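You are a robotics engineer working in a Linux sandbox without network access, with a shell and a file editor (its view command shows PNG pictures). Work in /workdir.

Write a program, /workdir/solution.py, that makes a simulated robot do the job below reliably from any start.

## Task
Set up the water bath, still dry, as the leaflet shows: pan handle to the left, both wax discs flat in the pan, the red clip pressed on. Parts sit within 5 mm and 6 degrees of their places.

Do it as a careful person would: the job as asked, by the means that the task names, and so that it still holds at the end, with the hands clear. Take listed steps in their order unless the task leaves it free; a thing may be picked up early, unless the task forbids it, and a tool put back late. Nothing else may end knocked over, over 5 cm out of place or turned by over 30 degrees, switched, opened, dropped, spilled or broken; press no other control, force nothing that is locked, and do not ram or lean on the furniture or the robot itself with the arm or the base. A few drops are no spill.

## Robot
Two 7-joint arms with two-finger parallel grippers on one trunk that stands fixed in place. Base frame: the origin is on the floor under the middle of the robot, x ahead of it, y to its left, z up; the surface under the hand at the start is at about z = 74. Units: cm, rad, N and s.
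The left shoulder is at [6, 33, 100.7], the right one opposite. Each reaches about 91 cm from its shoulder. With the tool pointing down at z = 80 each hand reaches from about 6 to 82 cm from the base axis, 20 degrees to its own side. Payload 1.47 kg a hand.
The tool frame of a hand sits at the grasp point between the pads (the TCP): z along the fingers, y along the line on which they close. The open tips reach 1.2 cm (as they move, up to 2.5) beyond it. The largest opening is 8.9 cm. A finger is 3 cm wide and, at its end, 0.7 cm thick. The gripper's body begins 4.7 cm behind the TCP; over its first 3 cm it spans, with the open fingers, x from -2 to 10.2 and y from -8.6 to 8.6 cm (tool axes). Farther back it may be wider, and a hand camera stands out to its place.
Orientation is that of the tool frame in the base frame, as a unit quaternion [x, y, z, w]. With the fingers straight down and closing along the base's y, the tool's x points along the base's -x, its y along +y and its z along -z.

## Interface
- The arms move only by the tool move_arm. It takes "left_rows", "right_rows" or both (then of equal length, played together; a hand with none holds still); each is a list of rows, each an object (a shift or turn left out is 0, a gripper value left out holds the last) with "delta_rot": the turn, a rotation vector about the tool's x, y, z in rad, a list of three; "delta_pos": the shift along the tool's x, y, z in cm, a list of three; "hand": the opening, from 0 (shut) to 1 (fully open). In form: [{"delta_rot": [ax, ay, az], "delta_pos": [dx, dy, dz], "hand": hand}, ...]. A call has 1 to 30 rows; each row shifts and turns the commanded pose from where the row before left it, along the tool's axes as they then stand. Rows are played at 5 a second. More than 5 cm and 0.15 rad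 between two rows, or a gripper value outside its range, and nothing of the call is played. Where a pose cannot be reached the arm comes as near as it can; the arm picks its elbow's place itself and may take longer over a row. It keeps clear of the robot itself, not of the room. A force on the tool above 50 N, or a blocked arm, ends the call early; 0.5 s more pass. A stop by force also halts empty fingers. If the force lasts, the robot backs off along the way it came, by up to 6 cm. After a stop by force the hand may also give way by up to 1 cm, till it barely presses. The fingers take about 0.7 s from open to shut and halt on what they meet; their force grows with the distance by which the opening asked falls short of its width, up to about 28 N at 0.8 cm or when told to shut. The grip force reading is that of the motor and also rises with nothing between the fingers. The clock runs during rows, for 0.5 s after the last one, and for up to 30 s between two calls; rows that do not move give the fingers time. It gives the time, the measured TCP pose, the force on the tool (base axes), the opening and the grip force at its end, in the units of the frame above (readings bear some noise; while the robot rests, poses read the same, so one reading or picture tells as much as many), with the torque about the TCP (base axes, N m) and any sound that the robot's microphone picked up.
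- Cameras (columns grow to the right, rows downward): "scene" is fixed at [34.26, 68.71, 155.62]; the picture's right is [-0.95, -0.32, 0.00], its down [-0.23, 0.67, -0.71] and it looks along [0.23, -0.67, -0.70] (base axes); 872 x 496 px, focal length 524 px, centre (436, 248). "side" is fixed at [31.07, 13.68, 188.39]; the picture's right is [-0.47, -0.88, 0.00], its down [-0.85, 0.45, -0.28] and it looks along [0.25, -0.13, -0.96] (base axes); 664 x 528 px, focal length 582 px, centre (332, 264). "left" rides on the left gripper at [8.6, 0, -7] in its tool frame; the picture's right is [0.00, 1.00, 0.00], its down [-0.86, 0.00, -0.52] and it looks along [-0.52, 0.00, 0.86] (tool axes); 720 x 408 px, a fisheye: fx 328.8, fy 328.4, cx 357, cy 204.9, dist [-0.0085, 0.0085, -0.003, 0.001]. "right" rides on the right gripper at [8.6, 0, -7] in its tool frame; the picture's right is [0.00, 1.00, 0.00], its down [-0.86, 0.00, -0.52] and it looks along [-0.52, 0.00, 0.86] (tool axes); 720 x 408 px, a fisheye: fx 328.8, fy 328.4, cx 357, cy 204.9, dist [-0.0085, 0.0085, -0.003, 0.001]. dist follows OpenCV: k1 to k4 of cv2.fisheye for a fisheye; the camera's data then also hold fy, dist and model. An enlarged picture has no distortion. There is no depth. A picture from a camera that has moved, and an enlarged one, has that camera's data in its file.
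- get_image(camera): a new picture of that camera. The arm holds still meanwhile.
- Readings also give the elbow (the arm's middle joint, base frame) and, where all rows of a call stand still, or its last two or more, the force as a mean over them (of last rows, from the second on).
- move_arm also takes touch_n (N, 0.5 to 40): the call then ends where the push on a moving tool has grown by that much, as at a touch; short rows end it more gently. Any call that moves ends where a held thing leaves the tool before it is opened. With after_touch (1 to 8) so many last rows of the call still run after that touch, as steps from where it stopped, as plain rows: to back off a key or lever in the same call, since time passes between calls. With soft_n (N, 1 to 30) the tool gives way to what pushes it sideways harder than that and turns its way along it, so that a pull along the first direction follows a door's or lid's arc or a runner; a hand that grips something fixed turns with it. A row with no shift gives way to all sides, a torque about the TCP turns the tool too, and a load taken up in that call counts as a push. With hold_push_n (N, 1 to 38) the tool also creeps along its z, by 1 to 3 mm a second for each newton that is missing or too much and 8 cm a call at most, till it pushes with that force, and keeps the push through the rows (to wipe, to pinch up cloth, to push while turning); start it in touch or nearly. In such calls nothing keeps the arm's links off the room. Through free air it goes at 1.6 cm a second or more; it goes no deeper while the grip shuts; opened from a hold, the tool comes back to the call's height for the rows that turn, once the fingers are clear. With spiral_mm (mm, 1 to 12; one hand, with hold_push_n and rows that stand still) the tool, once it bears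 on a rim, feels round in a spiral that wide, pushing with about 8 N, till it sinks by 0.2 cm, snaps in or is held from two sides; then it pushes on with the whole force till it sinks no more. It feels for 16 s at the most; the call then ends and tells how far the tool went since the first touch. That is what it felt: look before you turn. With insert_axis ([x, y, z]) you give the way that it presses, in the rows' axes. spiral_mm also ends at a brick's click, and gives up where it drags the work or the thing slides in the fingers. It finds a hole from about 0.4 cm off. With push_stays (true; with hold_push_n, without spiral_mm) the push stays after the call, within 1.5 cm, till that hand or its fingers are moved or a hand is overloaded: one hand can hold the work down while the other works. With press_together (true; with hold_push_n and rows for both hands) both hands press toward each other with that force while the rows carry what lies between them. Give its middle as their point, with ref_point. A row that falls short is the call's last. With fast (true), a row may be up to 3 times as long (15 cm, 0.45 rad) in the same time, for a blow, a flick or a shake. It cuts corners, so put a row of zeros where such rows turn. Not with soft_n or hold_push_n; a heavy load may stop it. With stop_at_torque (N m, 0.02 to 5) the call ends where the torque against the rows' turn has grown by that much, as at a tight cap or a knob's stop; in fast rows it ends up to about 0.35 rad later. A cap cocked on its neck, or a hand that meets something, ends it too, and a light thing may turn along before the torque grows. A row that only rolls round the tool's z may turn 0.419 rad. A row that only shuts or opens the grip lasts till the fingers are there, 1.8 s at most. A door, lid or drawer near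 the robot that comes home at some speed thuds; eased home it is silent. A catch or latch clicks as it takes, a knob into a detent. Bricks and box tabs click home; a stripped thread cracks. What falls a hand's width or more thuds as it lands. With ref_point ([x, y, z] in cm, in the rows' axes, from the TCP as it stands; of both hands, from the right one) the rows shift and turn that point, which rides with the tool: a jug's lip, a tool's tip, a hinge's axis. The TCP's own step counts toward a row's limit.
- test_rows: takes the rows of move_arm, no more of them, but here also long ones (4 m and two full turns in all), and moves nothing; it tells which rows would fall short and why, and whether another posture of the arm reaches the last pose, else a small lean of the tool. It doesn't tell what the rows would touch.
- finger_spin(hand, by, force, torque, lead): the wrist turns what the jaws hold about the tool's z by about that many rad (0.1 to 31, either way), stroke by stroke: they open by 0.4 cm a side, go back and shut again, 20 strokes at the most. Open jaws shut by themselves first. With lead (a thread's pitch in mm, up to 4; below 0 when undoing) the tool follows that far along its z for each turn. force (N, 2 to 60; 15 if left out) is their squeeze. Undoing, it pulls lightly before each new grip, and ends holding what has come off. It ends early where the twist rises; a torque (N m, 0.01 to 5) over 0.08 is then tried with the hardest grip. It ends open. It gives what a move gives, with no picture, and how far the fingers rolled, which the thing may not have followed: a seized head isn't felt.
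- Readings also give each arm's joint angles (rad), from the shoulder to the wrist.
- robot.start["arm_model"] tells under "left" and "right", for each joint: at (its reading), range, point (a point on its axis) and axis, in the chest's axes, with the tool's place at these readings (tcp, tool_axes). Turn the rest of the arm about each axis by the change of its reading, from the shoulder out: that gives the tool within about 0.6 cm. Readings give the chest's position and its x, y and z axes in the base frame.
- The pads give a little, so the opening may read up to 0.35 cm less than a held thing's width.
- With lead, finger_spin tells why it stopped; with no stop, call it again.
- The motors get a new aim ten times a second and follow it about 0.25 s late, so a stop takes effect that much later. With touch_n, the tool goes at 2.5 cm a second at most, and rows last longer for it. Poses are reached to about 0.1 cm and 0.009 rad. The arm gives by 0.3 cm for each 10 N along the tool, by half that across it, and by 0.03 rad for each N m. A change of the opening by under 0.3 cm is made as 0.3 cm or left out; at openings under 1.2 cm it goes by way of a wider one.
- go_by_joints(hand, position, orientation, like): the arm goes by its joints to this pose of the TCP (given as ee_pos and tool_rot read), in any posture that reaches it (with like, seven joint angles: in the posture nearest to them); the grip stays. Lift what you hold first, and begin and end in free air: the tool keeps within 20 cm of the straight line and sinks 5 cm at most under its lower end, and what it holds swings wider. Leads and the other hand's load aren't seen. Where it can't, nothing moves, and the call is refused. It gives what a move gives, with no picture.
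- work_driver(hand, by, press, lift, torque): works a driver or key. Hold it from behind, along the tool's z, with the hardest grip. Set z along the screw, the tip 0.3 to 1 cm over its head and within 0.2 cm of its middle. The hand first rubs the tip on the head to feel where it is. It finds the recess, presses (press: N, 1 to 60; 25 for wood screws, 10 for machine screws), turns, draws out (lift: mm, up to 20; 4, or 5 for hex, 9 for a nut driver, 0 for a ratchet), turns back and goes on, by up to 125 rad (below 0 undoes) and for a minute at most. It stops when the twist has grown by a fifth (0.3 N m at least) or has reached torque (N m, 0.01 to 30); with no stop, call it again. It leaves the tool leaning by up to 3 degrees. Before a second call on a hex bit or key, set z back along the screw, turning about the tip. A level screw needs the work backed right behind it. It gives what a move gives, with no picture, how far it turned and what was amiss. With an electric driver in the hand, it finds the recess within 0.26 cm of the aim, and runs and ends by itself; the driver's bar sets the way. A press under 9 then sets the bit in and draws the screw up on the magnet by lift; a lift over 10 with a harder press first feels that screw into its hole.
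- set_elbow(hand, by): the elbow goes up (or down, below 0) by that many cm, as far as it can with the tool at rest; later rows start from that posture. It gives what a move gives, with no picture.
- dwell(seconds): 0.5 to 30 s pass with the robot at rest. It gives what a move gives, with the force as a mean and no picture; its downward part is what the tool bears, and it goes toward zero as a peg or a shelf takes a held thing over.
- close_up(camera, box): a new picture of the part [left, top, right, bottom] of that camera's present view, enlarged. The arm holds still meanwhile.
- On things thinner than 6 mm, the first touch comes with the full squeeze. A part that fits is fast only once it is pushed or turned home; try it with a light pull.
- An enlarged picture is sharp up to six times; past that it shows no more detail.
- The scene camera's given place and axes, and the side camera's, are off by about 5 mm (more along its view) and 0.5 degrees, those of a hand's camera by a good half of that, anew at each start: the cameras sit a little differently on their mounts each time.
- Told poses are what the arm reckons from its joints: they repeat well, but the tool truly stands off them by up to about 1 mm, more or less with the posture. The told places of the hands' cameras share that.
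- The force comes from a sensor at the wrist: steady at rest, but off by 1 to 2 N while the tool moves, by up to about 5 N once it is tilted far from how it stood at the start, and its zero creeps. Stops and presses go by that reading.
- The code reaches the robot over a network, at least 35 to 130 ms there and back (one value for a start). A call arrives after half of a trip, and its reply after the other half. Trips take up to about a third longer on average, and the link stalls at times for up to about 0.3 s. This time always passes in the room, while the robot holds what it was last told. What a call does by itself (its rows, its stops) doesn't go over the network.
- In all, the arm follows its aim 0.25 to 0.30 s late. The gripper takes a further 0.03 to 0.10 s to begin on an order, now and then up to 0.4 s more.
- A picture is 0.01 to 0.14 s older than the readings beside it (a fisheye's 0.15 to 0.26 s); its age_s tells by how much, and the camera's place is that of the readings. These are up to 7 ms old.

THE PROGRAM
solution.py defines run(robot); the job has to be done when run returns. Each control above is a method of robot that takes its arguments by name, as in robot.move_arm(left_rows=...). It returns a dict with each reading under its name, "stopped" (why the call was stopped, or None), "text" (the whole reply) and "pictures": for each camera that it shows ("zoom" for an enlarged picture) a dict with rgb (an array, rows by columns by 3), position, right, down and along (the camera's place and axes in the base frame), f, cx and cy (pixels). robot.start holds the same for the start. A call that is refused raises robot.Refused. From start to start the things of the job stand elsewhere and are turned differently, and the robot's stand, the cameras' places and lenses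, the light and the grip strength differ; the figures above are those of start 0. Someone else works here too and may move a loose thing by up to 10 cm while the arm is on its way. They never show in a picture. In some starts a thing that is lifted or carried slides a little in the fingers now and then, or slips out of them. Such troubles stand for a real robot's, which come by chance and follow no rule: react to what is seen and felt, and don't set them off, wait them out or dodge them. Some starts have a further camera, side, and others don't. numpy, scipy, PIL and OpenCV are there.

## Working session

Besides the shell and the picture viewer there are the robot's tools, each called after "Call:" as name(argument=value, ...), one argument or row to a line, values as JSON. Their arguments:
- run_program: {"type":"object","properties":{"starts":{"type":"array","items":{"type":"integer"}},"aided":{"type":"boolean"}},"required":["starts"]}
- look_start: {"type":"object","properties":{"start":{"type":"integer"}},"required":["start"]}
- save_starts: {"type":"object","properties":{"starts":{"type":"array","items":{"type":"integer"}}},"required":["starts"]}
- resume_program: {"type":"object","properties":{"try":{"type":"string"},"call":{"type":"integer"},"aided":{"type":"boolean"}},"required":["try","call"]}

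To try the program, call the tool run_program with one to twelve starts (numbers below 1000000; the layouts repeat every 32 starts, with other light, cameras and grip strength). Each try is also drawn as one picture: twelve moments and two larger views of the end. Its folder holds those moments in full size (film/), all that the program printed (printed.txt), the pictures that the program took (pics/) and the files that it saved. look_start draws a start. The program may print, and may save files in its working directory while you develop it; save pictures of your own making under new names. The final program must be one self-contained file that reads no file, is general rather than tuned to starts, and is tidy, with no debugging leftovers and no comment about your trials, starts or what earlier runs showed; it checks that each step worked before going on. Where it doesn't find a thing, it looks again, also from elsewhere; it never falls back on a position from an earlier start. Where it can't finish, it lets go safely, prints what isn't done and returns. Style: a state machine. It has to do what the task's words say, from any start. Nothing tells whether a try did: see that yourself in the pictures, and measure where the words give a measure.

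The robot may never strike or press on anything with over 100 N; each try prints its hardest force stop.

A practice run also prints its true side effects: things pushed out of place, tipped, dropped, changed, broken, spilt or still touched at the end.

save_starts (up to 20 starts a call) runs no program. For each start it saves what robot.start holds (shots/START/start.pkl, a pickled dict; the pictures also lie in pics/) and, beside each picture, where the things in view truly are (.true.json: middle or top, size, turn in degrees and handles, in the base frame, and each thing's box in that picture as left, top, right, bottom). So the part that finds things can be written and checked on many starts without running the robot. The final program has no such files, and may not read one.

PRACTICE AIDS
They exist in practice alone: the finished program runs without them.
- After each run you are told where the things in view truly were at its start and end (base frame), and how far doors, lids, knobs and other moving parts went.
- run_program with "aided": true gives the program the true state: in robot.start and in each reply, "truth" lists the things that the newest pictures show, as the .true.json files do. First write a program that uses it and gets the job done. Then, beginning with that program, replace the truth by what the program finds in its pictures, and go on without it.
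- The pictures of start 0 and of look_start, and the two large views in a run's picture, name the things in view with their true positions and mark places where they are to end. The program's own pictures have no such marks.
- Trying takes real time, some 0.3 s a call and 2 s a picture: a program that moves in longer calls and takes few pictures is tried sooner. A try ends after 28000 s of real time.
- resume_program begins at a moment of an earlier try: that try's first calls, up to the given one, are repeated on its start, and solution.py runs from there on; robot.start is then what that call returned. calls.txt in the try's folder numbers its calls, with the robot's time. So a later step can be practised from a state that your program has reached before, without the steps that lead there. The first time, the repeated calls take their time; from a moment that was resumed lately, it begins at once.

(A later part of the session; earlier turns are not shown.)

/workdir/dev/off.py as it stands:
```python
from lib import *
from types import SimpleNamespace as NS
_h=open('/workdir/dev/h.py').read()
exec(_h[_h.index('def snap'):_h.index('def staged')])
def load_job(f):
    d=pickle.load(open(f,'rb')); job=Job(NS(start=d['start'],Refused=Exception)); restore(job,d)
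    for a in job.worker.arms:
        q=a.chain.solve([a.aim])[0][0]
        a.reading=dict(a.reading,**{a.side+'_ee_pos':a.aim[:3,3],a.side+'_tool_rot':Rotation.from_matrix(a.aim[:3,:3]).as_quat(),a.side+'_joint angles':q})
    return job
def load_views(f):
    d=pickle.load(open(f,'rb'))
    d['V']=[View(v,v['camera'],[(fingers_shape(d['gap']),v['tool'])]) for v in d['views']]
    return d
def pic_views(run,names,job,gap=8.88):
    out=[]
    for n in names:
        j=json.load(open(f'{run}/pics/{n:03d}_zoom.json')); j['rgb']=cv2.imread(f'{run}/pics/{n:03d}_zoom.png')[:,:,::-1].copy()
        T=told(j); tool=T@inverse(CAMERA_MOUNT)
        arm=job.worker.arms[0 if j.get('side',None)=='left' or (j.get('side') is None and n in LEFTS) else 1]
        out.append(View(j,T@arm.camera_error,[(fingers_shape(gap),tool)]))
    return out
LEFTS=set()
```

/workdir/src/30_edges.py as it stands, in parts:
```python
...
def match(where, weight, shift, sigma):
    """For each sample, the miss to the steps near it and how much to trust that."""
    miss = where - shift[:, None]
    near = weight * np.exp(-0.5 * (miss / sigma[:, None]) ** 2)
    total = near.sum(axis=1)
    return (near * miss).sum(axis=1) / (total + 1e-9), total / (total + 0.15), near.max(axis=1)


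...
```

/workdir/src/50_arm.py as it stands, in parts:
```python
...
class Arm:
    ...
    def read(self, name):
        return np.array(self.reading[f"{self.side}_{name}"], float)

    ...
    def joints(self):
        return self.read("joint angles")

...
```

```bash
cd /workdir; cat dev/acc.py; cat dev/h.py; ls runs | tail -5; cat runs/057_start161/dev.txt | head -150
```

```text
import sys,glob; sys.path.insert(0,'/workdir/dev')
from off import *
T=[];B=[];W=[]
for l in open('tmp/truth.txt'):
    w=l.split(); v=np.array(w[2:],float).reshape(-1,2)
    if sys.argv[1:] and w[0] not in sys.argv[1:]: continue
    sc=load_job(glob.glob(f'runs/{w[0]}_start{w[1]}/s*_FINISH.pkl')[0]).scene
    nom=v[0]+[[0,0],[0,0],[0,4.87],[0,0],[0,0],[0,-3.67]]
    b=np.array([sc.pot.pose[:2,3],sc.collar.pose[:2,3],apply(sc.pan.pose,(-4.87,0,5))[:2],sc.discs[0].pose[:2,3],sc.discs[1].pose[:2,3],sc.clip.pose[:2,3]])
    T.append(v[1:]-nom); B.append(b-v[1:]); W.append(sc.warmer.pose[:2,3]-v[0])
    print(w[1],'Werr',W[-1].round(2),'true',np.linalg.norm(T[-1],axis=1).round(2),'belief-true',np.linalg.norm(B[-1],axis=1).round(2))
T,B,W=map(np.array,(T,B,W))
print('warmer',W.mean(0),W.std(0))
for i,n in enumerate('pot collar pan lower upper clip'.split()):
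    P=T[:,i]+B[:,i]-W
    print(n,'true',T[:,i].mean(0).round(2),T[:,i].std(0).round(2),'belief-true',B[:,i].mean(0).round(2),B[:,i].std(0).round(2),'believed err',P.mean(0).round(2),P.std(0).round(2))

# ---- development harness
import pickle,time as _t,os,traceback
np.set_printoptions(precision=2,suppress=True,linewidth=170)
OPT=__OPT__
_log=open('dev.txt','w'); _jl=open('joints.txt','w')
def D(*a): print(*a,file=_log,flush=True)
def vec(T): return np.r_[T[:3,3],rotvec(T[:3,:3])/DEG]
class Rec:
    def __init__(s,r): s._r=r; s.start=r.start; s.Refused=r.Refused; s.n=0; s.clock=0; s.truth=None; s.views=[]
    def __getattr__(s,n):
        f=getattr(s._r,n)
        def g(**k):
            r=f(**k); s.n+=1; s.clock=r.get('clock',s.clock)
            if r.get('truth'): s.truth=r['truth']
            if n in('move_arm','go_by_joints'):
                side='left' if 'left_rows' in k or k.get('hand')=='left' else 'right'; print(s.n,side,*r[side+'_ee_pos'],*r[side+'_tool_rot'],*r[side+'_joint angles'],*r[side+'_elbow'],r[side+'_finger_gap'],*r[side+'_contact_force'],file=_jl,flush=True)
            snd=[l for l in r['text'].split('\n') if l.startswith('heard')]
            if r.get('stopped') or snd:
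                side='left' if 'left_rows' in k else 'right'
                D(f'   #{s.n} {n} stop:',(r.get('stopped') or '').replace('the force on the tool changed by as much as was asked; the commanded pose now lies on the row\'s line, as far along as the tool got','touch'),snd,np.array(r.get(side+'_contact_force',[])))
            return r
        return g
_fit=fit_shape; FITS=[]
def fit_shape(shape,start,views,others=(),*a,**k):
    f=_fit(shape,start,views,others,*a,**k); FITS.append((shape,start,views,others,f)); del FITS[:-40]; return f
def overlay(v,shape,T,others,out=420):
    px=project_edges(shape.edges[visible_edges(shape,T,v,others)],T,v)[1]; k=out/max(v.size)
    im=np.clip(cv2.resize(v.rgb,None,fx=k,fy=k,interpolation=cv2.INTER_AREA)*1.3,0,255).astype(np.uint8)
    for u in (px+.5)*k-.5: cv2.circle(im,(int(u[0]*16),int(u[1]*16)),12,(0,255,0),-1,cv2.LINE_AA,4)
    c=np.zeros((out,out,3),np.uint8); c[:im.shape[0],:im.shape[1]]=im[:out,:out]; return c[:,:,::-1]
def traced(cls,name):
    f=getattr(cls,name)
    def g(self,*a,**k):
        global DEPTH
        if not DEPTH: FITS.clear()
        DEPTH+=1; part=a[0] if a and name!='measure_grip' else self.held; before=part.pose; grip=self.grip
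        try: return f(self,*a,**k)
        finally:
            DEPTH-=1; mine=[x for x in FITS if x[0] is part.shape]; n=ROBOT.n
            if mine:
                sh,st,vs,oth,ft=min(mine,key=lambda x:separation(x[4].pose,part.pose)[0]) if part.pose is not before else max(mine,key=lambda x:x[4].score)
                ch=vec(inverse(grip.tool)@self.grip.tool) if name=='measure_grip' else np.r_[part.pose[:3,3]-before[:3,3],rotvec(part.pose[:3,:3]@before[:3,:3].T)/DEG]
                D(f'  #{n} {name} {part.name}',round(float(ft.score),2),np.array(ft.scores),ft.count,'d',ch,'at',part.pose[:3,3],f'tilt {tilt(ft.pose)/DEG:.1f} hd {heading(part.pose)/DEG:.1f}')
                cv2.imwrite(f'v{n:03d}_{name[:4]}_{part.name[:5].strip()}.jpg',np.hstack([overlay(v,sh,ft.pose,oth) for v in vs]))
                if OPT.get('views'): pickle.dump(dict(part=part.name,start=st,pose=ft.pose,views=[dict(rgb=v.rgb,f=v.f,cx=v.centre[0]+.5,cy=v.centre[1]+.5,camera=v.camera,tool=v.covers[0][1]) for v in vs],gap=self.arm.gap,scene=snap(JOB)),open(f'v{n:03d}_{name[:4]}_{part.name[:5].strip()}.pkl','wb'))
    setattr(cls,name,g)
DEPTH=0
_mv=Arm.move
def move(a,targets,*x,**k):
    r=_mv(a,targets,*x,**k)
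    if not r: print('   miss',a.tool[:3,3]-a.aim[:3,3],rotvec(a.tool[:3,:3]@a.aim[:3,:3].T)/DEG,file=_jl,flush=True)
    return r
Arm.move=move
for _n in('inspect','glance','measure_grip'): traced(Worker,_n)
_w=Worker.watch
def watch(self):
    FITS.clear(); part=self.held; b0=part.base.pose; p0=self.arm.tool@inverse(self.grip.tool)
    try: return _w(self)
    finally:
        ims=[]
        for p,T0_ in((part,p0),(part.base,b0)):
            mine=[x for x in FITS if x[0] is p.shape]
            if mine and mine[0][2]:
                sh,st,vs,oth,ft=min(mine,key=lambda x:separation(x[4].pose,p.pose)[0])
                D(f'  #{ROBOT.n} watch {p.name}',round(float(ft.score),2),np.array(ft.scores),ft.count,'d',np.r_[ft.pose[:3,3]-T0_[:3,3],rotvec(ft.pose[:3,:3]@T0_[:3,:3].T)/DEG],f'spread {ft.spread:.3f}',[v.eye.round(0) for v in vs] if p is part else '')
                ims.append(np.hstack([overlay(v,sh,ft.pose,oth) for v in vs]))
        if ims:
            cv2.imwrite(f'v{ROBOT.n:03d}_watch_{part.name[:5].strip()}.jpg',np.vstack(ims))
            if OPT.get('views'): pickle.dump(dict(part=part.name,start=p0,base=b0,hand=self.arm.tool,hgap=self.arm.gap,views=[dict(rgb=v.rgb,f=v.f,cx=v.centre[0]+.5,cy=v.centre[1]+.5,camera=v.camera,tool=v.covers[0][1]) for v in vs],gap=FULL_GAP,scene=snap(JOB)),open(f'v{ROBOT.n:03d}_watch.pkl','wb'))
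Worker.watch=watch
_fp=Worker.find_parts
def find_parts(self,views):
    before=snap(JOB); r=_fp(self,views)
    if not r: pickle.dump(dict(views=[dict(rgb=v.rgb,f=v.f,cx=v.centre[0]+.5,cy=v.centre[1]+.5,camera=v.camera,tool=v.covers[0][1]) for v in views],gap=FULL_GAP,scene=before,start=START),open(f'survey{ROBOT.n:03d}.pkl','wb'))
    return r
Worker.find_parts=find_parts
def snap(job):
    w,sc=job.worker,job.scene; allp=[sc.warmer]+sc.parts
    ix=lambda p:None if p is None else allp.index(p)
    H=lambda h:h and (h.arm.side,h.grasp.tool,h.grasp.width,h.place,h.gap,h.standoff,h.cost)
    return dict(parts=[(p.pose,p.placed) for p in allp],leaf=sc.leaflet and (sc.leaflet[0] is LEAFLET,sc.leaflet[1]),part=ix(job.part),held=ix(w.held),grip=w.grip and (w.grip.tool,w.grip.width),
      arm=w.arm and w.arm.side,arms=[(a.aim,a.camera_error,a.calibrated) for a in w.arms],move=job.move and (H(job.move.pick),H(job.move.put)),put=H(job.put),to_seat=job.to_seat,snapped=job.snapped,foreseen=[ix(p) for p in job.foreseen])
def restore(job,d):
    w,sc=job.worker,job.scene; allp=[sc.warmer]+sc.parts; A={a.side:a for a in w.arms}
    P=lambda i:None if i is None else allp[i]
    H=lambda h:h and Hold(A[h[0]],Grasp(h[1],h[2]),*h[3:])
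    for p,(T,pl) in zip(allp,d['parts']): p.pose,p.placed=T,pl
    sc.leaflet=d['leaf'] and (LEAFLET if d['leaf'][0] else LEAFLET_ROOM,d['leaf'][1]); job.part=P(d['part']); w.held=P(d['held']); w.grip=d['grip'] and Grasp(*d['grip'])
    w.arm=A.get(d['arm']); job.move=d['move'] and Move(*map(H,d['move'])); job.put=H(d['put']); job.to_seat=d['to_seat']; job.snapped=d.get('snapped',False); job.measured=d['parts'][0][0] is not None; job.foreseen={P(i) for i in d['foreseen']}
    for a,x in zip(w.arms,d['arms']): a.aim,a.camera_error,a.calibrated=x
def hdesc(h): return f"{h.arm.side[0]} w{h.grasp.width} g{h.gap:.1f} c{h.cost:.1f} sl{angle_between(h.tool[:3,2],-EZ)/DEG:.0f} at{h.tool[:3,3]} cam{np.arctan2(h.tool[1,0],h.tool[0,0])/DEG:.0f}"
def staged(state):
    f=getattr(Job,state.name.lower())
    def g(self):
        pickle.dump(dict(snap(self),state=state.name,start=START),open(f's{ROBOT.n:03d}_{state.name}.pkl','wb'))
        D(f'#{ROBOT.n} t{ROBOT.clock:.0f} w{_t.time()-T0:.0f} cpu{_t.process_time():.0f} {state.name} {self.part.name if self.part else ""}')
        if OPT.get('until')==(state.name,self.part and self.part.name): return State.END
        try: r=f(self)
        except Exception as e: D('  !!',repr(e),[(a.joints,a.aim[:3,3]) for a in self.worker.arms if a is self.worker.arm]); raise
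        if state is State.PLAN and self.move: D('  plan',self.to_seat,round(self.move.cost,1),hdesc(self.move.pick),'->',hdesc(self.move.put))
        if state is State.SURVEY: D('  leaf',self.scene.leaflet[0] is LEAFLET,'cal',[(a.calibrated,vec(a.camera_error)) for a in self.worker.arms],[p.name for p in self.scene.parts if p.pose is None])
        if state is State.CHECK and r is not State.PLAN: D('  err',(inverse(self.scene.seat(self.part))@self.part.pose)[:3,3],np.array(self.part.errors(self.scene.seat(self.part)))/[1,DEG])
        if state is State.FINISH: D('  * FINAL',*[f"{p.name[:3]}:{p.errors(self.scene.seat(p))[0]:.2f}/{p.errors(self.scene.seat(p))[1]/DEG:.1f}" if p.placed else p.name[:3]+':NO' for p in self.scene.parts])
        return r
    setattr(Job,state.name.lower(),g)
def run(robot):
    global ROBOT,JOB,START,T0
    T0=_t.time(); ROBOT=Rec(robot); state=State.START
    d=OPT.get('resume') and pickle.load(open(OPT['resume'],'rb'))
    START=d['start'] if d else dict({k:v for k,v in robot.start.items() if k not in('pictures','truth')},pictures={s:dict(robot.start['pictures'][s],rgb=np.zeros(robot.start['pictures'][s]['rgb'].shape[:2]+(0,))) for s in('left','right')})
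    ROBOT.start=START; JOB=Job(ROBOT)
    if d:
        ROBOT.n=int(os.path.basename(OPT['resume'])[1:].split('_')[0]); restore(JOB,d); state=State[OPT.get('state',d['state'])]
        r=robot.start if 'left_ee_pos' in robot.start else ROBOT.dwell(seconds=.5)
        for a in JOB.worker.arms: a.reading=r
    globals().update(OPT.get('set',{}))
    for s in State:
        if s is not State.END: staged(s)
    if 'setup' in globals(): setup(JOB)
    try: (experiment(JOB) if 'experiment' in globals() else JOB.run(state))
    except Exception: D(traceback.format_exc()); print(traceback.format_exc()[-600:])
    D(f'end #{ROBOT.n} t{ROBOT.clock:.0f} w{_t.time()-T0:.0f}')
057_start161
057_start162
057_start163
057_start164
057_start165
#0 t0 w0 cpu0 START 
#2 t7 w5 cpu0 SURVEY 
  #38 inspect warmer 0.74 [0.86 0.62] 397 d [-0.1   0.   -0.05  0.   -0.    0.1 ] at [63.14  7.89 75.31] tilt 0.0 hd -90.0
  leaf True cal [(np.True_, array([ 0.09, -0.01, -0.25,  0.08,  0.09,  0.07])), (np.True_, array([-0.16, -0.03,  0.62,  0.1 ,  0.12,  0.06]))] []
#38 t70 w143 cpu21 REVIEW 
#38 t70 w143 cpu21 CHOOSE 
#38 t70 w152 cpu23 CHECK upper wax disc
  #47 inspect upper wax disc 0.84 [0.8  0.88] 254 d [-0.14  0.06  0.04 -0.   -0.   -0.  ] at [63.09 22.43 75.39] tilt 0.0 hd 0.0
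#47 t94 w182 cpu24 PLAN upper wax disc
  plan False 0.0 l w5.18 g6.8 c0.0 sl0 at[63.09 22.43 77.99] cam113 -> l w5.18 g5.9 c0.0 sl0 at[66.14 27.89 77.9 ] cam-112
#47 t94 w236 cpu41 PICK upper wax disc
  #50 glance upper wax disc 0.78 [0.78] 127 d [ 0.01 -0.01 -0.    0.    0.    0.  ] at [63.1  22.42 75.39] tilt 0.0 hd 0.0
  #57 measure_grip upper wax disc 0.83 [0.83] 116 d [ 0.03  0.02 -0.01  0.46 -0.67  0.  ] at [63.12 22.39 79.89] tilt 0.6 hd -0.1
#57 t125 w274 cpu42 SET_DOWN upper wax disc
   #62 move_arm stop: stopped in row 10 (left hand): touch [] [0.5 0.3 0.1]
#64 t142 w299 cpu42 CHOOSE upper wax disc
#64 t142 w299 cpu42 CHECK clip
  #72 inspect clip 0.85 [0.86 0.84] 433 d [-0.06  0.08  0.08 -0.    0.    0.08] at [74.87 -9.79 75.43] tilt 0.0 hd 176.8
#72 t160 w322 cpu44 PLAN clip
  plan False 2.1 r w3.28 g4.9 c0.6 sl45 at[ 74.77 -11.49  78.33] cam87 -> r w3.28 g4.0 c0.5 sl45 at[48.93 -2.91 78.21] cam-45
#72 t160 w323 cpu45 PICK clip
  #75 glance clip 0.89 [0.89] 181 d [-0.01 -0.01 -0.    0.    0.    0.69] at [74.85 -9.8  75.43] tilt 0.0 hd 177.5
  #82 measure_grip clip 0.93 [0.93] 117 d [-0.02 -0.02  0.1  -0.27  2.4  -0.25] at [ 74.66 -14.14  79.66] tilt 2.7 hd 177.6
#82 t177 w349 cpu46 SET_DOWN clip
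   #83 move_arm stop: stopped in row 10 (right hand): the held thing left the tool; the commanded pose is now the measured one [] [ 1.  -0.1 -0.2]
  !! Trouble('the right arm stopped in row 10 (right hand): the held thing left the tool; the commanded pose is now the measured one') [(array([ 0.29,  0.91, -0.13,  1.06,  0.42,  1.37, -0.79]), array([ 67.53, -12.19,  84.03]))]
#83 t180 w356 cpu46 RECOVER clip
#85 t184 w360 cpu46 SURVEY clip
  leaf True cal [(np.True_, array([ 0.09, -0.  , -0.25,  0.12,  0.09,  0.07])), (np.True_, array([-0.16, -0.03,  0.62,  0.1 ,  0.12,  0.06]))] []
#105 t211 w409 cpu52 REVIEW clip
#105 t211 w409 cpu52 CHOOSE clip
#105 t211 w412 cpu54 CHECK thermometer
  #111 inspect thermometer 0.83 [0.86 0.8 ] 359 d [-0.17  0.07 -0.06 -0.38  0.08  0.  ] at [73.08 14.75 77.23] tilt 90.2 hd -6.3
#111 t228 w437 cpu55 PLAN thermometer
  plan False 2.3 l w0.34 g1.9 c0.7 sl2 at[73.66 17.69 78.55] cam-102 -> l w0.34 g1.0 c0.0 sl15 at[73.8  20.09 78.46] cam90
#111 t228 w446 cpu63 PICK thermometer
  #114 glance thermometer 0.82 [0.82] 178 d [ 0.    0.07  0.   -0.   -0.    0.03] at [73.08 14.82 77.23] tilt 90.2 hd -6.3
  #121 measure_grip thermometer 0.87 [0.87] 122 d [ 0.01  0.04  0.18  0.    0.37 -0.59] at [72.92 14.81 83.36] tilt 90.8 hd 10.5
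#121 t255 w482 cpu64 SET_DOWN thermometer
   #124 move_arm stop: stopped in row 8 (left hand): touch [] [0.1 0.2 0.3]
#126 t269 w510 cpu64 CHOOSE thermometer
#126 t269 w510 cpu64 CHECK pot
  #132 inspect pot 0.78 [0.85 0.71] 410 d [-0.23 -0.   -0.08 -0.87  1.22  0.12] at [73.35 42.13 75.22] tilt 0.0 hd 148.1
#132 t280 w523 cpu65 PLAN pot
  plan True 0.0 l w0.44 g2.0 c0.0 sl0 at[67.45 45.79 80.94] cam58 -> l w0.44 g1.1 c0.0 sl0 at[63.14 14.83 86.77] cam0
#132 t280 w523 cpu66 PICK pot
  #136 glance pot 0.76 [0.76] 182 d [-0.05 -0.01  0.   -0.   -0.   -0.12] at [73.3  42.12 75.22] tilt 0.0 hd 148.0
  #143 measure_grip pot 0.77 [0.77] 143 d [ 0.02 -0.07  0.01 -0.31 -0.11 -0.01] at [73.4  42.08 79.68] tilt 0.4 hd 148.3
#143 t302 w554 cpu66 CARRY pot
  #146 measure_grip pot 0.76 [0.76] 143 d [ 0.   -0.01 -0.03  0.08 -0.06  0.  ] at [63.13  7.89 83.16] tilt 0.4 hd 90.0
#149 t309 w568 cpu67 PLACE pot
  #152 measure_grip pot 0.76 [0.76] 143 d [-0.    0.    0.01 -0.07 -0.02  0.03] at [63.24  7.93 81.96] tilt 0.1 hd 90.0
   #153 move_arm stop: stopped in row 12 (left hand): touch [] [-0.1  0.6 -1.9]
#156 t320 w588 cpu67 CHECK pot
  #163 inspect pot 0.85 [0.92 0.8 ] 412 d [ 0.1  -0.05  0.01 -0.18  0.06 -0.2 ] at [63.27  7.86 81.06] tilt 0.0 hd 89.8
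  err [0.03 0.13 0.01] [0.13 0.18]
#163 t333 w602 cpu68 CHOOSE pot
#163 t333 w602 cpu68 CHECK trivet
  #169 inspect trivet 0.82 [0.8  0.83] 618 d [-0.17  0.07  0.02 -0.    0.   -0.31] at [50.61 41.36 75.32] tilt 0.0 hd 29.3
#169 t347 w616 cpu69 PLAN trivet
  plan True 0.4 l w7.58 g8.9 c0.1 sl0 at[51.13 41.66 77.21] cam29 -> l w7.58 g8.3 c0.3 sl0 at[63.73  8.18 83.72] cam30
#169 t347 w618 cpu70 PICK trivet
  #172 glance trivet 0.83 [0.83] 291 d [-0.03 -0.03  0.   -0.    0.   -0.09] at [50.58 41.33 75.32] tilt 0.0 hd 29.2
  #179 measure_grip trivet 0.83 [0.83] 246 d [0.04 0.01 0.1  0.1  0.21 0.18] at [50.54 41.36 79.83] tilt 0.0 hd 29.3
#179 t361 w637 cpu71 CARRY trivet
  #182 measure_grip trivet 0.76 [0.76] 245 d [ 0.    0.   -0.    0.03 -0.02  0.  ] at [63.23  7.88 89.27] tilt 0.6 hd 30.0
  #184 glance pot 0.88 [0.88] 119 d [-0.04  0.02  0.   -0.   -0.   -0.  ] at [63.23  7.88 81.06] tilt 0.0 hd 89.8
#185 t370 w654 cpu73 PLACE trivet
  #189 measure_grip trivet 0.85 [0.85] 224 d [-0.   -0.    0.   -0.03 -0.07 -0.12] at [63.24  7.87 82.74] tilt 0.2 hd 30.0
#192 t388 w680 cpu73 CHECK trivet
  #199 inspect trivet 0.8 [0.79 0.81] 581 d [ 0.12 -0.    0.05 -0.33 -0.08  0.19] at [63.34  7.85 81.58] tilt 0.0 hd 30.1
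  err [0.04 0.15 0.05] [0.16 0.15]
#199 t399 w693 cpu74 CHOOSE trivet
#199 t399 w693 cpu74 CHECK collar
  #208 inspect collar 0.83 [0.79 0.87] 550 d [-0.12  0.07 -0.09  0.91  0.38  0.07] at [ 73.2  -26.97  75.22] tilt 6.7 hd 114.6
#208 t421 w714 cpu75 PLAN collar
  plan True 0.2 r w3.49 g5.1 c0.0 sl3 at[ 69.77 -31.85  77.81] cam-36 -> r w3.49 g4.2 c0.0 sl8 at[57.98  5.2  89.21] cam-60
#208 t421 w715 cpu76 PICK collar
  #211 glance collar 0.75 [0.75] 241 d [-0.03  0.03  0.    0.   -0.    0.13] at [ 73.17 -26.95  75.22] tilt 6.7 hd 114.7
  #218 measure_grip collar 0.85 [0.85] 214 d [0.04 0.   0.04 0.31 0.28 0.  ] at [ 73.   -26.98  79.77] tilt 6.6 hd 114.6
#218 t435 w735 cpu76 CARRY collar
  #221 measure_grip collar 0.82 [0.82] 213 d [-0.    0.04 -0.07  1.    1.95 -0.29] at [63.17  7.94 88.7 ] tilt 2.1 hd 89.7
  #226 measure_grip collar 0.8 [0.8] 213 d [ 0.02  0.   -0.02 -0.09  0.01 -0.06] at [63.27  7.84 88.89] tilt 0.2 hd 89.6
#229 t448 w761 cpu78 PLACE collar
  #232 measure_grip collar 0.83 [0.83] 215 d [-0.01  0.01  0.    0.1   0.24  0.19] at [63.29  7.87 87.33] tilt 0.4 hd 90.3
   #233 move_arm stop: stopped in row 11 (right hand): touch [] [0.2 0.7 0.1]
#236 t459 w784 cpu79 CHECK collar
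  #242 inspect collar 0.81 [0.82 0.79] 538 d [ 0.14 -0.07  0.11 -0.    0.17 -0.16] at [63.33  7.8  86.5 ] tilt 0.0 hd 89.7
  err [0.09 0.15 0.11] [0.17 0.18]
#242 t470 w799 cpu80 CHOOSE collar
#242 t470 w799 cpu80 CHECK pan
  #248 inspect pan 0.8 [0.8  0.79] 1077 d [-0.09  0.06  0.02 -0.    0.   -0.01] at [ 52.61 -22.08  75.33] tilt 0.0 hd -90.0
#248 t481 w812 cpu81 PLAN pan
  plan True 0.5 l w0.6 g2.2 c0.3 sl4 at[ 48.96 -19.98  83.55] cam-120 -> l w0.6 g1.3 c0.1 sl4 at[59.6   9.96 91.43] cam-120
#248 t481 w813 cpu82 PICK pan
  #252 glance pan 0.7 [0.7] 488 d [ 0.    0.06  0.   -0.   -0.    0.15] at [ 52.61 -22.02  75.33] tilt 0.0 hd -89.8
  #259 measure_grip pan 0.79 [0.79] 366 d [-0.04 -0.13 -0.05 -0.4   0.19  1.38] at [ 52.36 -21.81  79.8 ] tilt 0.4 hd -88.5
#259 t504 w844 cpu83 CARRY pan
  #262 measure_grip pan 0.73 [0.73] 369 d [ 0.02  0.03 -0.07  0.21 -0.23  0.13] at [63.32  7.75 89.43] tilt 0.3 hd -90.2
  #264 glance collar 0.79 [0.79] 146 d [-0.08 -0.02 -0.    0.   -0.    0.  ] at [63.25  7.78 86.5 ] tilt 0.0 hd 89.7
#265 t512 w862 cpu85 PLACE pan
  #269 measure_grip pan 0.72 [0.72] 333 d [-0.03 -0.04  0.08 -0.01  0.06 -0.19] at [63.2   7.86 84.15] tilt 0.1 hd -89.9
   #270 move_arm stop: stopped in row 13 (left hand): touch [] [ 0.1  0.4 -1.8]
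#273 t531 w896 cpu86 CHECK pan
  #280 inspect pan 0.75 [0.72 0.78] 1047 d [ 0.06 -0.03 -0.04  0.11  0.23  0.2 ] at [63.35  7.75 83.16] tilt 0.0 hd -90.3
  err [ 0.08  0.16 -0.04] [0.19 0.13]
#280 t543 w909 cpu87 CHOOSE pan
#280 t543 w909 cpu87 CHECK lower wax disc
  #286 inspect lower wax disc 0.77 [0.79 0.75] 249 d [-0.13  0.09  0.09 -0.   -0.    0.  ] at [55.82 24.83 75.4 ] tilt 0.0 hd 0.0
#286 t556 w925 cpu88 PLAN lower wax disc
  plan True 0.3 l w5.18 g6.8 c0.0 sl0 at[55.82 24.83 77.99] cam90 -> l w5.18 g5.9 c0.3 sl0 at[63.25  7.82 93.46] cam-30
#286 t556 w928 cpu90 PICK lower wax disc
  #289 glance lower wax disc 0.85 [0.85] 127 d [-0.02 -0.01 -0.    0.   -0.   -0.  ] at [55.8  24.82 75.4 ] tilt 0.0 hd 0.0
  #296 measure_grip lower wax disc 0.81 [0.81] 115 d [ 0.08  0.02 -0.1   0.47 -0.02 -0.  ] at [55.87 24.78 87.32] tilt 0.3 hd 0.1
#296 t576 w952 cpu91 CARRY lower wax disc
  #300 measure_grip lower wax disc 0.8 [0.8] 114 d [-0.    0.    0.01 -0.04 -0.07  0.  ] at [63.27  7.79 93.82] tilt 0.3 hd -120.0
  #302 glance pan 0.78 [0.78] 364 d [-0.04  0.03 -0.   -0.   -0.   -0.  ] at [63.32  7.78 83.16] tilt 0.0 hd -90.3
#303 t588 w973 cpu92 PLACE lower wax disc
#306 t596 w983 cpu92 CHECK lower wax disc
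  #312 inspect lower wax disc 0.91 [0.94 0.87] 248 d [ 0.07 -0.21  0.04 -0.19  0.26 -0.  ] at [63.35  7.62 83.55] tilt 0.0 hd -120.0
  err [0.21 0.12 0.04] [0.24 0.  ]
#312 t608 w995 cpu93 CHOOSE lower wax disc
#312 t608 w995 cpu93 CHECK upper wax disc
  #318 inspect upper wax disc 0.85 [0.84 0.85] 257 d [-0.18  0.11  0.14 -0.   -0.   -0.  ] at [66.25 27.84 75.44] tilt 0.0 hd 135.1
#318 t619 w1007 cpu94 PLAN upper wax disc
  plan True 0.3 l w5.18 g6.8 c0.0 sl4 at[66.35 27.88 78.13] cam23 -> l w5.18 g5.9 c0.2 sl4 at[63.33  7.88 93.55] cam22
#318 t619 w1009 cpu95 PICK upper wax disc
  #321 glance upper wax disc 0.81 [0.81] 128 d [ 0.    0.01 -0.    0.   -0.    0.  ] at [66.25 27.85 75.44] tilt 0.0 hd 135.1
  #328 measure_grip upper wax disc 0.85 [0.85] 112 d [ 0.1   0.02 -0.04  0.49  0.03 -0.03] at [66.5  27.85 79.93] tilt 0.5 hd 135.2
#328 t633 w1025 cpu96 CARRY upper wax disc
  #331 measure_grip upper wax disc 0.73 [0.73] 112 d [-0.01 -0.    0.02  0.01 -0.02 -0.  ] at [63.35  7.79 93.9 ] tilt 0.3 hd 134.7
  #333 glance pan 0.84 [0.84] 346 d [ 0.01 -0.05  0.   -0.   -0.    0.  ] at [63.33  7.73 83.16] tilt 0.0 hd -90.3
#334 t643 w1040 cpu97 PLACE upper wax disc
#337 t651 w1050 cpu97 CHECK upper wax disc
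  #343 inspect upper wax disc 0.84 [0.84 0.84] 241 d [ 0.09  0.02  0.07 -0.3   0.06 -0.  ] at [63.34  7.9  85.18] tilt 0.0 hd 135.1
  err [-0.09  0.11  0.07] [0.14 0.  ]
#343 t659 w1060 cpu99 CHOOSE upper wax disc
#343 t659 w1060 cpu99 NUDGE upper wax disc
#343 t659 w1060 cpu99 CHOOSE upper wax disc
#343 t659 w1060 cpu99 NUDGE upper wax disc
#343 t659 w1060 cpu99 CHOOSE upper wax disc
#343 t659 w1060 cpu99 NUDGE upper wax disc
#343 t659 w1060 cpu99 CHOOSE upper wax disc
#343 t659 w1060 cpu99 CHECK clip
  #351 inspect clip 0.88 [0.88 0.88] 404 d [-0.17  0.08 -0.03  0.36  2.02 -0.  ] at [ 67.03 -12.04  75.28] tilt 27.7 hd 163.2
#351 t677 w1080 cpu100 PLAN clip
  plan True 0.6 r w2.36 g4.0 c0.2 sl8 at[ 68.04 -12.35  78.54] cam-17 -> r w2.36 g3.1 c0.0 sl20 at[63.31  3.47 95.2 ] cam90
#351 t677 w1080 cpu100 PICK clip
  #354 glance clip 0.91 [0.91] 179 d [ 0.    0.01 -0.   -0.   -0.   -0.25] at [ 67.03 -12.03  75.28] tilt 27.7 hd 163.0
  #361 measure_grip clip 0.89 [0.89] 161 d [ 0.08  0.01 -0.1   0.22 -0.02  0.37] at [ 67.47 -12.19  79.68] tilt 27.8 hd 163.0
```

```bash
cd /workdir; python3 dev/acc.py | tail -32; sed -n 150,220p runs/057_start161/dev.txt
```

```text
131 Werr [-0.03  0.09] true [0.1  0.22 0.16 0.1  0.   0.07] belief-true [0.08 0.14 0.14 0.15 0.19 0.18]
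132 Werr [0.04 0.06] true [0.1  0.22 0.24 0.1  0.22 0.2 ] belief-true [0.07 0.11 0.09 0.11 0.1  0.12]
133 Werr [ 0.07 -0.05] true [0.1  0.2  0.12 0.22 0.22 0.24] belief-true [0.08 0.13 0.13 0.09 0.06 0.06]
134 Werr [0.07 0.  ] true [0.1  0.14 0.24 0.1  0.22 0.12] belief-true [0.02 0.11 0.05 0.11 0.02 0.09]
135 Werr [0.05 0.01] true [0.1  0.14 0.34 0.22 0.1  0.13] belief-true [0.09 0.09 0.12 0.21 0.02 0.09]
136 Werr [-0.04  0.05] true [0.   0.2  0.16 0.22 0.22 0.17] belief-true [0.09 0.05 0.11 0.08 0.08 0.06]
137 Werr [ 0.09 -0.06] true [0.2  0.1  0.26 0.14 0.1  0.25] belief-true [0.13 0.15 0.14 0.13 0.16 0.14]
138 Werr [-0.06  0.04] true [0.1  0.   0.2  0.2  0.1  0.25] belief-true [0.16 0.05 0.03 0.12 0.11 0.06]
139 Werr [-0.01  0.06] true [0.14 0.22 0.25 0.22 0.28 0.27] belief-true [0.04 0.03 0.06 0.05 0.07 0.04]
140 Werr [0.02 0.03] true [0.1  0.14 0.24 0.1  0.14 0.26] belief-true [0.1  0.05 0.13 0.08 0.08 0.09]
141 Werr [-0.01 -0.02] true [0.1  0.1  0.21 0.32 0.22 0.1 ] belief-true [0.03 0.09 0.08 0.09 0.03 0.05]
142 Werr [0.03 0.07] true [0.   0.14 0.12 0.1  0.3  0.1 ] belief-true [0.16 0.13 0.14 0.11 0.2  0.1 ]
143 Werr [0.05 0.2 ] true [0.22 0.2  0.24 0.32 0.22 0.31] belief-true [0.01 0.24 0.22 0.25 0.19 0.27]
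144 Werr [-0.08  0.03] true [0.   0.   0.1  0.1  0.1  0.21] belief-true [0.14 0.15 0.14 0.11 0.05 0.04]
145 Werr [-0.    0.05] true [0.1  0.14 0.1  0.22 0.14 0.2 ] belief-true [0.09 0.03 0.1  0.08 0.09 0.16]
146 Werr [-0.01 -0.02] true [0.1  0.1  0.12 0.22 0.22 0.24] belief-true [0.02 0.04 0.02 0.03 0.05 0.06]
147 Werr [ 0.02 -0.07] true [0.1  0.1  0.12 0.14 0.22 0.13] belief-true [0.11 0.06 0.12 0.07 0.09 0.02]
148 Werr [ 0.07 -0.03] true [0.1  0.22 0.2  0.22 0.1  0.24] belief-true [0.09 0.04 0.07 0.1  0.12 0.06]
160 Werr [0.02 0.02] true [0.22 0.1  0.12 0.1  0.28 0.2 ] belief-true [0.07 0.1  0.13 0.09 0.11 0.07]
161 Werr [ 0.14 -0.11] true [0.2  0.22 0.34 0.42 0.32 0.46] belief-true [0.13 0.14 0.13 0.14 0.1  0.07]
162 Werr [-0.03  0.2 ] true [0.22 0.22 0.24 0.14 0.1  0.2 ] belief-true [0.08 0.04 0.09 0.09 0.05 0.07]
163 Werr [-0.16  0.04] true [0.2  0.14 0.1  0.1  0.1  0.12] belief-true [0.07 0.11 0.12 0.11 0.12 0.09]
164 Werr [-0.03  0.12] true [0.2  0.22 0.3  0.32 0.41 0.2 ] belief-true [0.05 0.05 0.12 0.11 0.07 0.11]
165 Werr [-0.08  0.01] true [0.1  0.1  0.17 0.14 0.22 0.25] belief-true [0.08 0.04 0.01 0.03 0.01 0.1 ]
warmer [0.006 0.031] [0.064 0.074]
pot true [0.04 0.03] [0.1  0.08] belief-true [-0.02 -0.01] [0.06 0.07] believed err [ 0.01 -0.01] [0.07 0.09]
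collar true [0.08 0.05] [0.08 0.11] belief-true [0.01 0.02] [0.06 0.08] believed err [0.08 0.04] [0.06 0.09]
pan true [ 0.12 -0.  ] [0.1  0.14] belief-true [0.   0.05] [0.07 0.08] believed err [0.11 0.01] [0.09 0.13]
lower true [ 0.09 -0.02] [0.12 0.14] belief-true [0.03 0.03] [0.07 0.08] believed err [ 0.11 -0.02] [0.11 0.12]
upper true [0.08 0.02] [0.14 0.14] belief-true [0.02 0.03] [0.06 0.07] believed err [0.09 0.03] [0.12 0.11]
clip true [ 0.09 -0.01] [0.14 0.15] belief-true [-0.01  0.05] [0.06 0.07] believed err [0.08 0.01] [0.11 0.13]
  #361 measure_grip clip 0.89 [0.89] 161 d [ 0.08  0.01 -0.1   0.22 -0.02  0.37] at [ 67.47 -12.19  79.68] tilt 27.8 hd 163.0
#361 t691 w1101 cpu101 CARRY clip
  #365 measure_grip clip 0.88 [0.88] 160 d [-0.01 -0.    0.01 -0.02  0.07 -0.06] at [63.35  4.09 94.98] tilt 0.4 hd -90.1
  #367 glance pan 0.78 [0.78] 405 d [ 0.03  0.03 -0.   -0.   -0.    0.  ] at [63.36  7.76 83.16] tilt 0.0 hd -90.3
#368 t703 w1129 cpu102 ALIGN clip
  #375 watch clip 0.68 [0.78 0.54] 320 d [0.06 0.08 0.16 0.13 0.2  0.37] spread 0.019 [array([ 64.,  34., 109.]), array([ 42.,  25., 109.])]
  #375 watch pan 0.74 [0.76 0.71] 563 d [-0.02 -0.    0.09 -0.   -0.   -0.21] spread 0.017 
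#376 t718 w1160 cpu103 PLACE clip
   #377 move_arm stop: stopped in row 29 (right hand): touch [] [0.3 0.4 0.2]
#380 t728 w1184 cpu103 CHECK clip
  #387 inspect clip 0.85 [0.86 0.84] 388 d [ 0.01  0.01  0.02  0.28  0.17 -0.88] at [63.39  4.06 91.92] tilt 0.0 hd -91.2
  err [0.02 0.07 0.02] [0.08 0.75]
#387 t736 w1195 cpu104 PRESS clip
   #391 move_arm stop: stopped in row 8 (left hand): touch [] [0.2 0.4 0.1]
   #400 move_arm stop:  ['heard: snap'] [ 0.1 -1.8 23.4]
#405 t763 w1255 cpu104 REVIEW clip
  #411 inspect collar 0.88 [0.88 0.89] 313 d [ 0.01  0.02 -0.07 -0.    0.    0.01] at [63.26  7.79 86.43] tilt 0.0 hd 89.7
  #417 inspect pan 0.71 [0.67 0.74] 864 d [ 0.01 -0.04 -0.11  0.    0.    0.68] at [63.35  7.71 83.14] tilt 0.0 hd -89.8
  #423 inspect upper wax disc 0.84 [0.83 0.86] 241 d [ 0.03 -0.03  0.02 -0.    0.   -0.  ] at [63.37  7.88 85.21] tilt 0.0 hd 135.1
  #429 inspect clip 0.85 [0.85 0.86] 412 d [ 0.02  0.03  0.    0.    0.   -1.16] at [63.39  4.07 91.79] tilt 0.0 hd -90.9
#429 t803 w1306 cpu110 CHOOSE clip
#429 t803 w1306 cpu110 CHECK thermometer
  #435 inspect thermometer 0.72 [0.69 0.77] 358 d [ 0.33 -0.03 -0.36  0.09  0.    0.53] at [74.53 23.05 77.2 ] tilt 90.3 hd -0.5
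#435 t813 w1319 cpu111 PLAN thermometer
  plan True 2.7 l w3.78 g5.4 c1.2 sl35 at[74.52 23.93 78.64] cam-89 -> l w3.78 g4.5 c0.8 sl55 at[63.8   6.29 95.87] cam74
#435 t813 w1321 cpu112 PICK thermometer
  #439 glance thermometer 0.8 [0.8] 171 d [ 0.03  0.01  0.    0.   -0.   -0.14] at [74.56 23.06 77.2 ] tilt 90.3 hd -0.6
  #446 measure_grip thermometer 0.81 [0.81] 153 d [ 0.01  0.02  0.04  0.01  0.39 -0.01] at [74.56 26.55 82.14] tilt 90.1 hd 0.2
#446 t831 w1345 cpu113 CARRY thermometer
  #449 measure_grip thermometer 0.86 [0.86] 153 d [ 0.02 -0.02 -0.02 -0.07 -0.04  0.09] at [ 63.47   4.69 102.89] tilt 0.3 hd -120.9
  #451 glance clip 0.82 [0.82] 226 d [-0.02 -0.12  0.   -0.    0.   -0.  ] at [63.36  3.95 91.79] tilt 0.0 hd -90.9
#452 t842 w1365 cpu114 ALIGN thermometer
  #459 watch thermometer 0.79 [0.76 0.82] 305 d [ 0.08  0.03 -0.06 -0.68  0.12  0.  ] spread 0.027 [array([ 64., -20., 110.]), array([ 54., -12., 108.])]
  #459 watch clip 0.81 [0.79 0.82] 423 d [ 0.03  0.14 -0.03 -0.   -0.   -0.4 ] spread 0.020 
#460 t856 w1391 cpu115 PLACE thermometer
   #463 move_arm stop: stopped in row 7 (left hand): touch [] [0.6 0.1 0.1]
#466 t875 w1429 cpu115 CHECK thermometer
  #472 inspect thermometer 0.89 [0.86 0.93] 228 d [-0.02  0.04  0.1  -0.05 -0.12  0.  ] at [63.46  4.87 95.09] tilt 0.0 hd -121.5
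  err [0.02 0.05 0.1 ] [0.06 0.  ]
#472 t885 w1442 cpu116 CHOOSE thermometer
#472 t885 w1442 cpu116 REVIEW thermometer
  #479 inspect collar 0.89 [0.9  0.88] 311 d [-0.02 -0.03  0.01  0.    0.   -0.02] at [63.25  7.77 86.44] tilt 0.0 hd 89.7
  #485 inspect pan 0.72 [0.7  0.74] 823 d [ 0.02 -0.01 -0.02 -0.    0.    0.28] at [63.37  7.71 83.11] tilt 0.0 hd -89.5
  #491 inspect upper wax disc 0.87 [0.87 0.86] 233 d [ 0.03 -0.   -0.04  0.   -0.    0.  ] at [63.4   7.87 85.17] tilt 0.0 hd 135.1
  #498 inspect thermometer 0.89 [0.86 0.93] 229 d [ 0.07 -0.01  0.1   0.   -0.    0.  ] at [63.47  4.86 95.06] tilt 0.0 hd -89.5
#498 t932 w1504 cpu121 CHOOSE thermometer
#498 t932 w1504 cpu121 FINISH thermometer
  * FINAL pot:0.09/0.2 tri:0.16/0.1 col:0.13/0.2 pan:0.22/0.6 low:0.24/0.0 upp:0.16/0.0 cli:0.00/0.0 the:0.07/0.0
end #500 t937 w1509
```

```bash
cd /workdir; cat > dev/missst.py <<'E'
import glob,re,numpy as np
np.set_printoptions(precision=2,suppress=True,linewidth=170)
rows={}
for d in sorted(glob.glob('runs/05[67]_start*')):
    J=open(d+'/joints.txt').read().split('\n')
    miss={};pos={};last=None
    for l in J:
        if l.startswith('   miss'):
            miss[last]=np.array(re.findall(r'-?\d+\.?\d*(?:e-?\d+)?',l),float)
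        elif l.strip():
            w=l.split(); last=int(w[0]); pos[last]=(w[1],np.array(w[2:5],float))
    L=open(d+'/dev.txt').read().split('\n')
    for i,l in enumerate(L):
        m=re.match(r'#(\d+) .* PLACE (.*)',l)
        if m:
            n=int(m[1])
            rows.setdefault(m[2],[]).append((d[-3:],n,[ (k-n,pos[k][0][0],miss[k][:3]) for k in range(n-1,n+6) if k in miss]))
for p,v in rows.items():
    print(p)
    for r in v[:8]: print('  ',r[0],r[1],*[f'{a}{s}{m}' for a,s,m in r[2]])
    for off in range(0,6):
        M=np.array([m for r in v for a,s,m in r[2] if a==off])
        if len(M)>5: print('   off',off,len(M),M.mean(0),M.std(0))
E
python3 dev/missst.py
```

```text
pot
   131 85 0l[ 0.   -0.    0.06] 1l[0.01 0.02 0.05]
   132 109 0l[-0.04 -0.02  0.02] 1l[-0.02  0.01 -0.  ]
   133 62 0l[ 0.03 -0.04  0.04] 1l[ 0.04 -0.01  0.03]
   134 103 0l[-0.   -0.06  0.06] 1l[ 0.   -0.06 -0.05]
   135 84 0l[0.01 0.07 0.05] 1l[ 0.02  0.   -0.02]
   136 145 0l[0.02 0.   0.02] 1l[-0.01  0.01 -0.02]
   137 109 0l[ 0.04  0.02 -0.01] 1l[ 0.   -0.01 -0.  ]
   138 87 0l[0.04 0.03 0.  ] 1l[ 0.02 -0.    0.02]
   off 0 24 [ 0.02 -0.01  0.  ] [0.03 0.04 0.04]
   off 1 24 [0.01 0.   0.  ] [0.02 0.03 0.04]
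trivet
   131 122 0l[ 0.1  -0.05 -0.02] 2l[ 0.   -0.06  0.02] 5l[ 0.03 -0.   -0.04]
   132 145 0l[ 0.02 -0.01 -0.04] 2l[-0. -0. -0.] 5l[ 0.02 -0.03 -0.05]
   133 101 0l[-0.03  0.03  0.04] 2l[0.01 0.03 0.03]
   134 140 0l[ 0.02 -0.03  0.01] 2l[ 0.03  0.03 -0.05] 5l[-0.   -0.02  0.01]
   135 121 0l[0.03 0.04 0.08] 2l[0.05 0.06 0.03]
   136 235 0l[0.07 0.11 0.07] 2l[ 0.02 -0.    0.05]
   137 144 0l[ 0.01 -0.01 -0.01] 2l[0.02 0.03 0.06] 5l[ 0.   -0.02 -0.03]
   138 124 0l[ 0.03  0.02 -0.07] 2l[ 0.04  0.1  -0.04] 5l[ 0.01 -0.02  0.03]
   off 0 24 [ 0.02 -0.01  0.  ] [0.04 0.05 0.04]
   off 2 24 [ 0.01 -0.01 -0.  ] [0.03 0.05 0.04]
   off 5 18 [ 0.02  0.   -0.03] [0.03 0.03 0.03]
collar
   131 161 0r[ 0.01 -0.01  0.01] 1r[ 0.04 -0.01 -0.04]
   132 184 0r[-0.08  0.01 -0.08] 1r[-0.02  0.02 -0.01]
   133 140 0r[0.08 0.05 0.04] 1r[-0.04  0.02 -0.01]
   134 182 0r[0.01 0.01 0.01] 1r[0.04 0.04 0.01]
   135 159 0r[ 0.06  0.04 -0.  ] 1r[-0.    0.05 -0.02]
   136 276 0r[-0.02 -0.01  0.03] 1r[-0.06  0.01  0.03]
   137 183 0r[ 0.   -0.01  0.05] 1r[-0.   -0.02  0.05]
   138 162 0r[ 0.03 -0.01 -0.01] 1r[ 0.04 -0.03 -0.01]
   off 0 25 [0.02 0.   0.01] [0.04 0.04 0.05]
   off 1 25 [0.01 0.01 0.01] [0.03 0.04 0.04]
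pan
   131 198 0r[-0.04  0.03 -0.06] 2r[ 0.03 -0.02 -0.01]
   131 222 0l[ 0.09  0.01 -0.04] 1l[ 0.04 -0.05 -0.11]
   132 219 0r[-0.    0.06 -0.07] 2r[-0.03 -0.01 -0.06]
   133 176 0r[ 0.   -0.02  0.07] 2r[ 0.03 -0.04 -0.01]
   134 228 0l[0.02 0.02 0.01] 2l[0.06 0.01 0.01]
   135 304 0r[ 0.05  0.02 -0.01] 2r[-0.01 -0.03  0.01]
   135 330 0l[ 0.03  0.02 -0.08] 1l[ 0.01  0.01 -0.02]
   136 318 0r[0.04 0.02 0.06] 2r[-0.01 -0.04  0.01]
   off 0 26 [ 0.01  0.02 -0.  ] [0.04 0.03 0.05]
   off 2 24 [ 0.    0.01 -0.01] [0.04 0.04 0.03]
lower wax disc
   131 312 0l[-0.02  0.01  0.03] 1l[ 0.02 -0.   -0.03] 3l[0.01 0.04 0.  ] 4l[ 0.    0.06 -0.  ]
   132 257 0l[ 0.05  0.02 -0.02] 1l[ 0.04  0.02 -0.  ] 3l[-0.   -0.01 -0.04] 4l[ 0.11  0.   -0.  ]
   133 216 0l[-0.01 -0.04  0.02] 1l[ 0.03  0.01 -0.  ] 3l[ 0.03 -0.01 -0.05] 4l[0.04 0.   0.02]
   134 267 0l[-0.05 -0.03 -0.01] 1l[ 0.02  0.04 -0.03] 3l[-0.05  0.03  0.02] 4l[ 0.01  0.01 -0.02]
   135 373 0l[-0.03 -0.03 -0.05] 1l[-0.05 -0.05 -0.04] 3l[ 0.08 -0.02 -0.02] 4l[ 0.05 -0.05 -0.02]
   136 356 0l[-0.02 -0.   -0.06] 1l[-0.02 -0.   -0.06] 3l[-0.03  0.06 -0.14] 4l[-0.01 -0.08 -0.05]
   137 258 0l[0.03 0.02 0.09] 1l[-0.01  0.01  0.08] 3l[-0.06  0.04  0.06] 4l[0.02 0.01 0.04]
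   138 244 0l[-0.07 -0.02  0.04] 1l[-0.04 -0.    0.  ] 3l[-0.06  0.    0.  ] 4l[-0.06  0.02  0.01]
   off 0 24 [0.   0.   0.01] [0.04 0.03 0.04]
   off 1 24 [ 0.01  0.   -0.02] [0.03 0.03 0.04]
   off 3 24 [-0.01  0.   -0.03] [0.04 0.03 0.05]
   off 4 24 [ 0.   -0.01 -0.01] [0.04 0.04 0.04]
upper wax disc
   131 346 0r[-0.01 -0.03 -0.04] 1r[0.04 0.02 0.01] 3r[-0.05  0.01 -0.02] 4r[-0.01 -0.   -0.04]
   132 291 0r[ 0.01 -0.    0.02] 1r[ 0.04 -0.01 -0.01] 3r[-0.01 -0.05 -0.04] 4r[-0.02 -0.01  0.04]
   133 249 0l[-0.03  0.08 -0.02] 1l[ 0.02  0.03 -0.03] 3l[-0.09  0.01  0.  ] 4l[ 0.06  0.09 -0.05]
   134 300 0l[-0.05 -0.05 -0.06] 1l[-0.01 -0.03 -0.05] 3l[-0.09 -0.08 -0.1 ] 4l[-0.06 -0.03 -0.04]
   135 407 0r[ 0.05  0.02 -0.05] 1r[ 0.06 -0.01 -0.01] 3r[-0.01 -0.03 -0.05] 4r[ 0.    0.08 -0.01]
   136 391 0l[0.01 0.02 0.03] 1l[ 0.06 -0.03 -0.01] 3l[ 0.05 -0.04 -0.02] 4l[ 0.1  -0.02 -0.  ]
   137 291 0l[0.02 0.01 0.04] 1l[ 0.02 -0.01 -0.06] 3l[-0.03 -0.01  0.02] 4l[ 0.   -0.02  0.04]
   138 275 0l[0.   0.07 0.04] 1l[-0.    0.04  0.01] 3l[-0.01  0.03 -0.05] 4l[-0.06  0.   -0.03]
   off 0 24 [0.02 0.   0.01] [0.03 0.04 0.05]
   off 1 24 [ 0.03 -0.   -0.  ] [0.04 0.04 0.04]
   off 3 24 [-0.  0. -0.] [0.05 0.04 0.05]
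   off 4 24 [-0.  0. -0.] [0.05 0.04 0.04]
clip
   131 415 -1r[ 0.1   0.01 -0.16] 0l[-0.03  0.02 -0.1 ] 4l[-0.05 -0.02 -0.05] 5l[-0.03  0.02  0.05]
   132 373 0r[ 0.01 -0.01 -0.  ] 3r[ 0.   -0.01  0.01]
   133 330 -1r[-0.03 -0.02  0.07] 0l[-0.07  0.02 -0.  ] 3l[-0.02  0.01 -0.03]
   134 364 -1l[-0.06  0.03  0.05] 0r[-0.01  0.02 -0.01] 4r[-0.06  0.04 -0.09] 5r[-0.13  0.04 -0.03]
   135 458 -1r[ 0.02  0.02 -0.02] 0r[ 0.01  0.04 -0.03] 3r[-0.02 -0.03 -0.01]
   136 452 0r[ 0.01 -0.01 -0.04] 3r[ 0.02  0.02 -0.06]
   137 365 -1l[ 0.   -0.06  0.08] 0r[ 0.01  0.03 -0.02] 4r[-0.07 -0.05  0.02] 5r[-0.1   0.   -0.01]
   138 351 0r[ 0.03 -0.04  0.04] 4r[ 0.01 -0.02 -0.01] 5r[ 0.02 -0.01 -0.02]
   off 0 25 [ 0.01  0.01 -0.02] [0.03 0.03 0.04]
   off 3 13 [-0.01  0.01 -0.01] [0.02 0.03 0.03]
   off 4 12 [-0.05 -0.03 -0.01] [0.03 0.04 0.04]
   off 5 12 [-0.04 -0.    0.  ] [0.05 0.03 0.04]
thermometer
   131 511 -1r[-0.1  -0.04  0.14] 0l[ 0.04 -0.03  0.01]
   132 469 -1r[-0.16 -0.04  0.15] 0l[ 0.07 -0.01  0.04]
   133 424 -1r[-0.05  0.05  0.14] 0l[-0.04 -0.01  0.08]
   134 449 -1r[ 0.13  0.02 -0.06] 0l[ 0.05  0.01 -0.04]
   135 571 0r[-0.03 -0.03 -0.01]
   136 543 -1l[ 0.1  -0.04  0.11] 0r[0.06 0.03 0.04]
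   137 448 0r[0.06 0.01 0.03]
   138 435 -1l[-0.03  0.02 -0.  ] 0r[ 0.07  0.03 -0.04]
   off 0 24 [ 0.02  0.01 -0.  ] [0.04 0.03 0.04]
```

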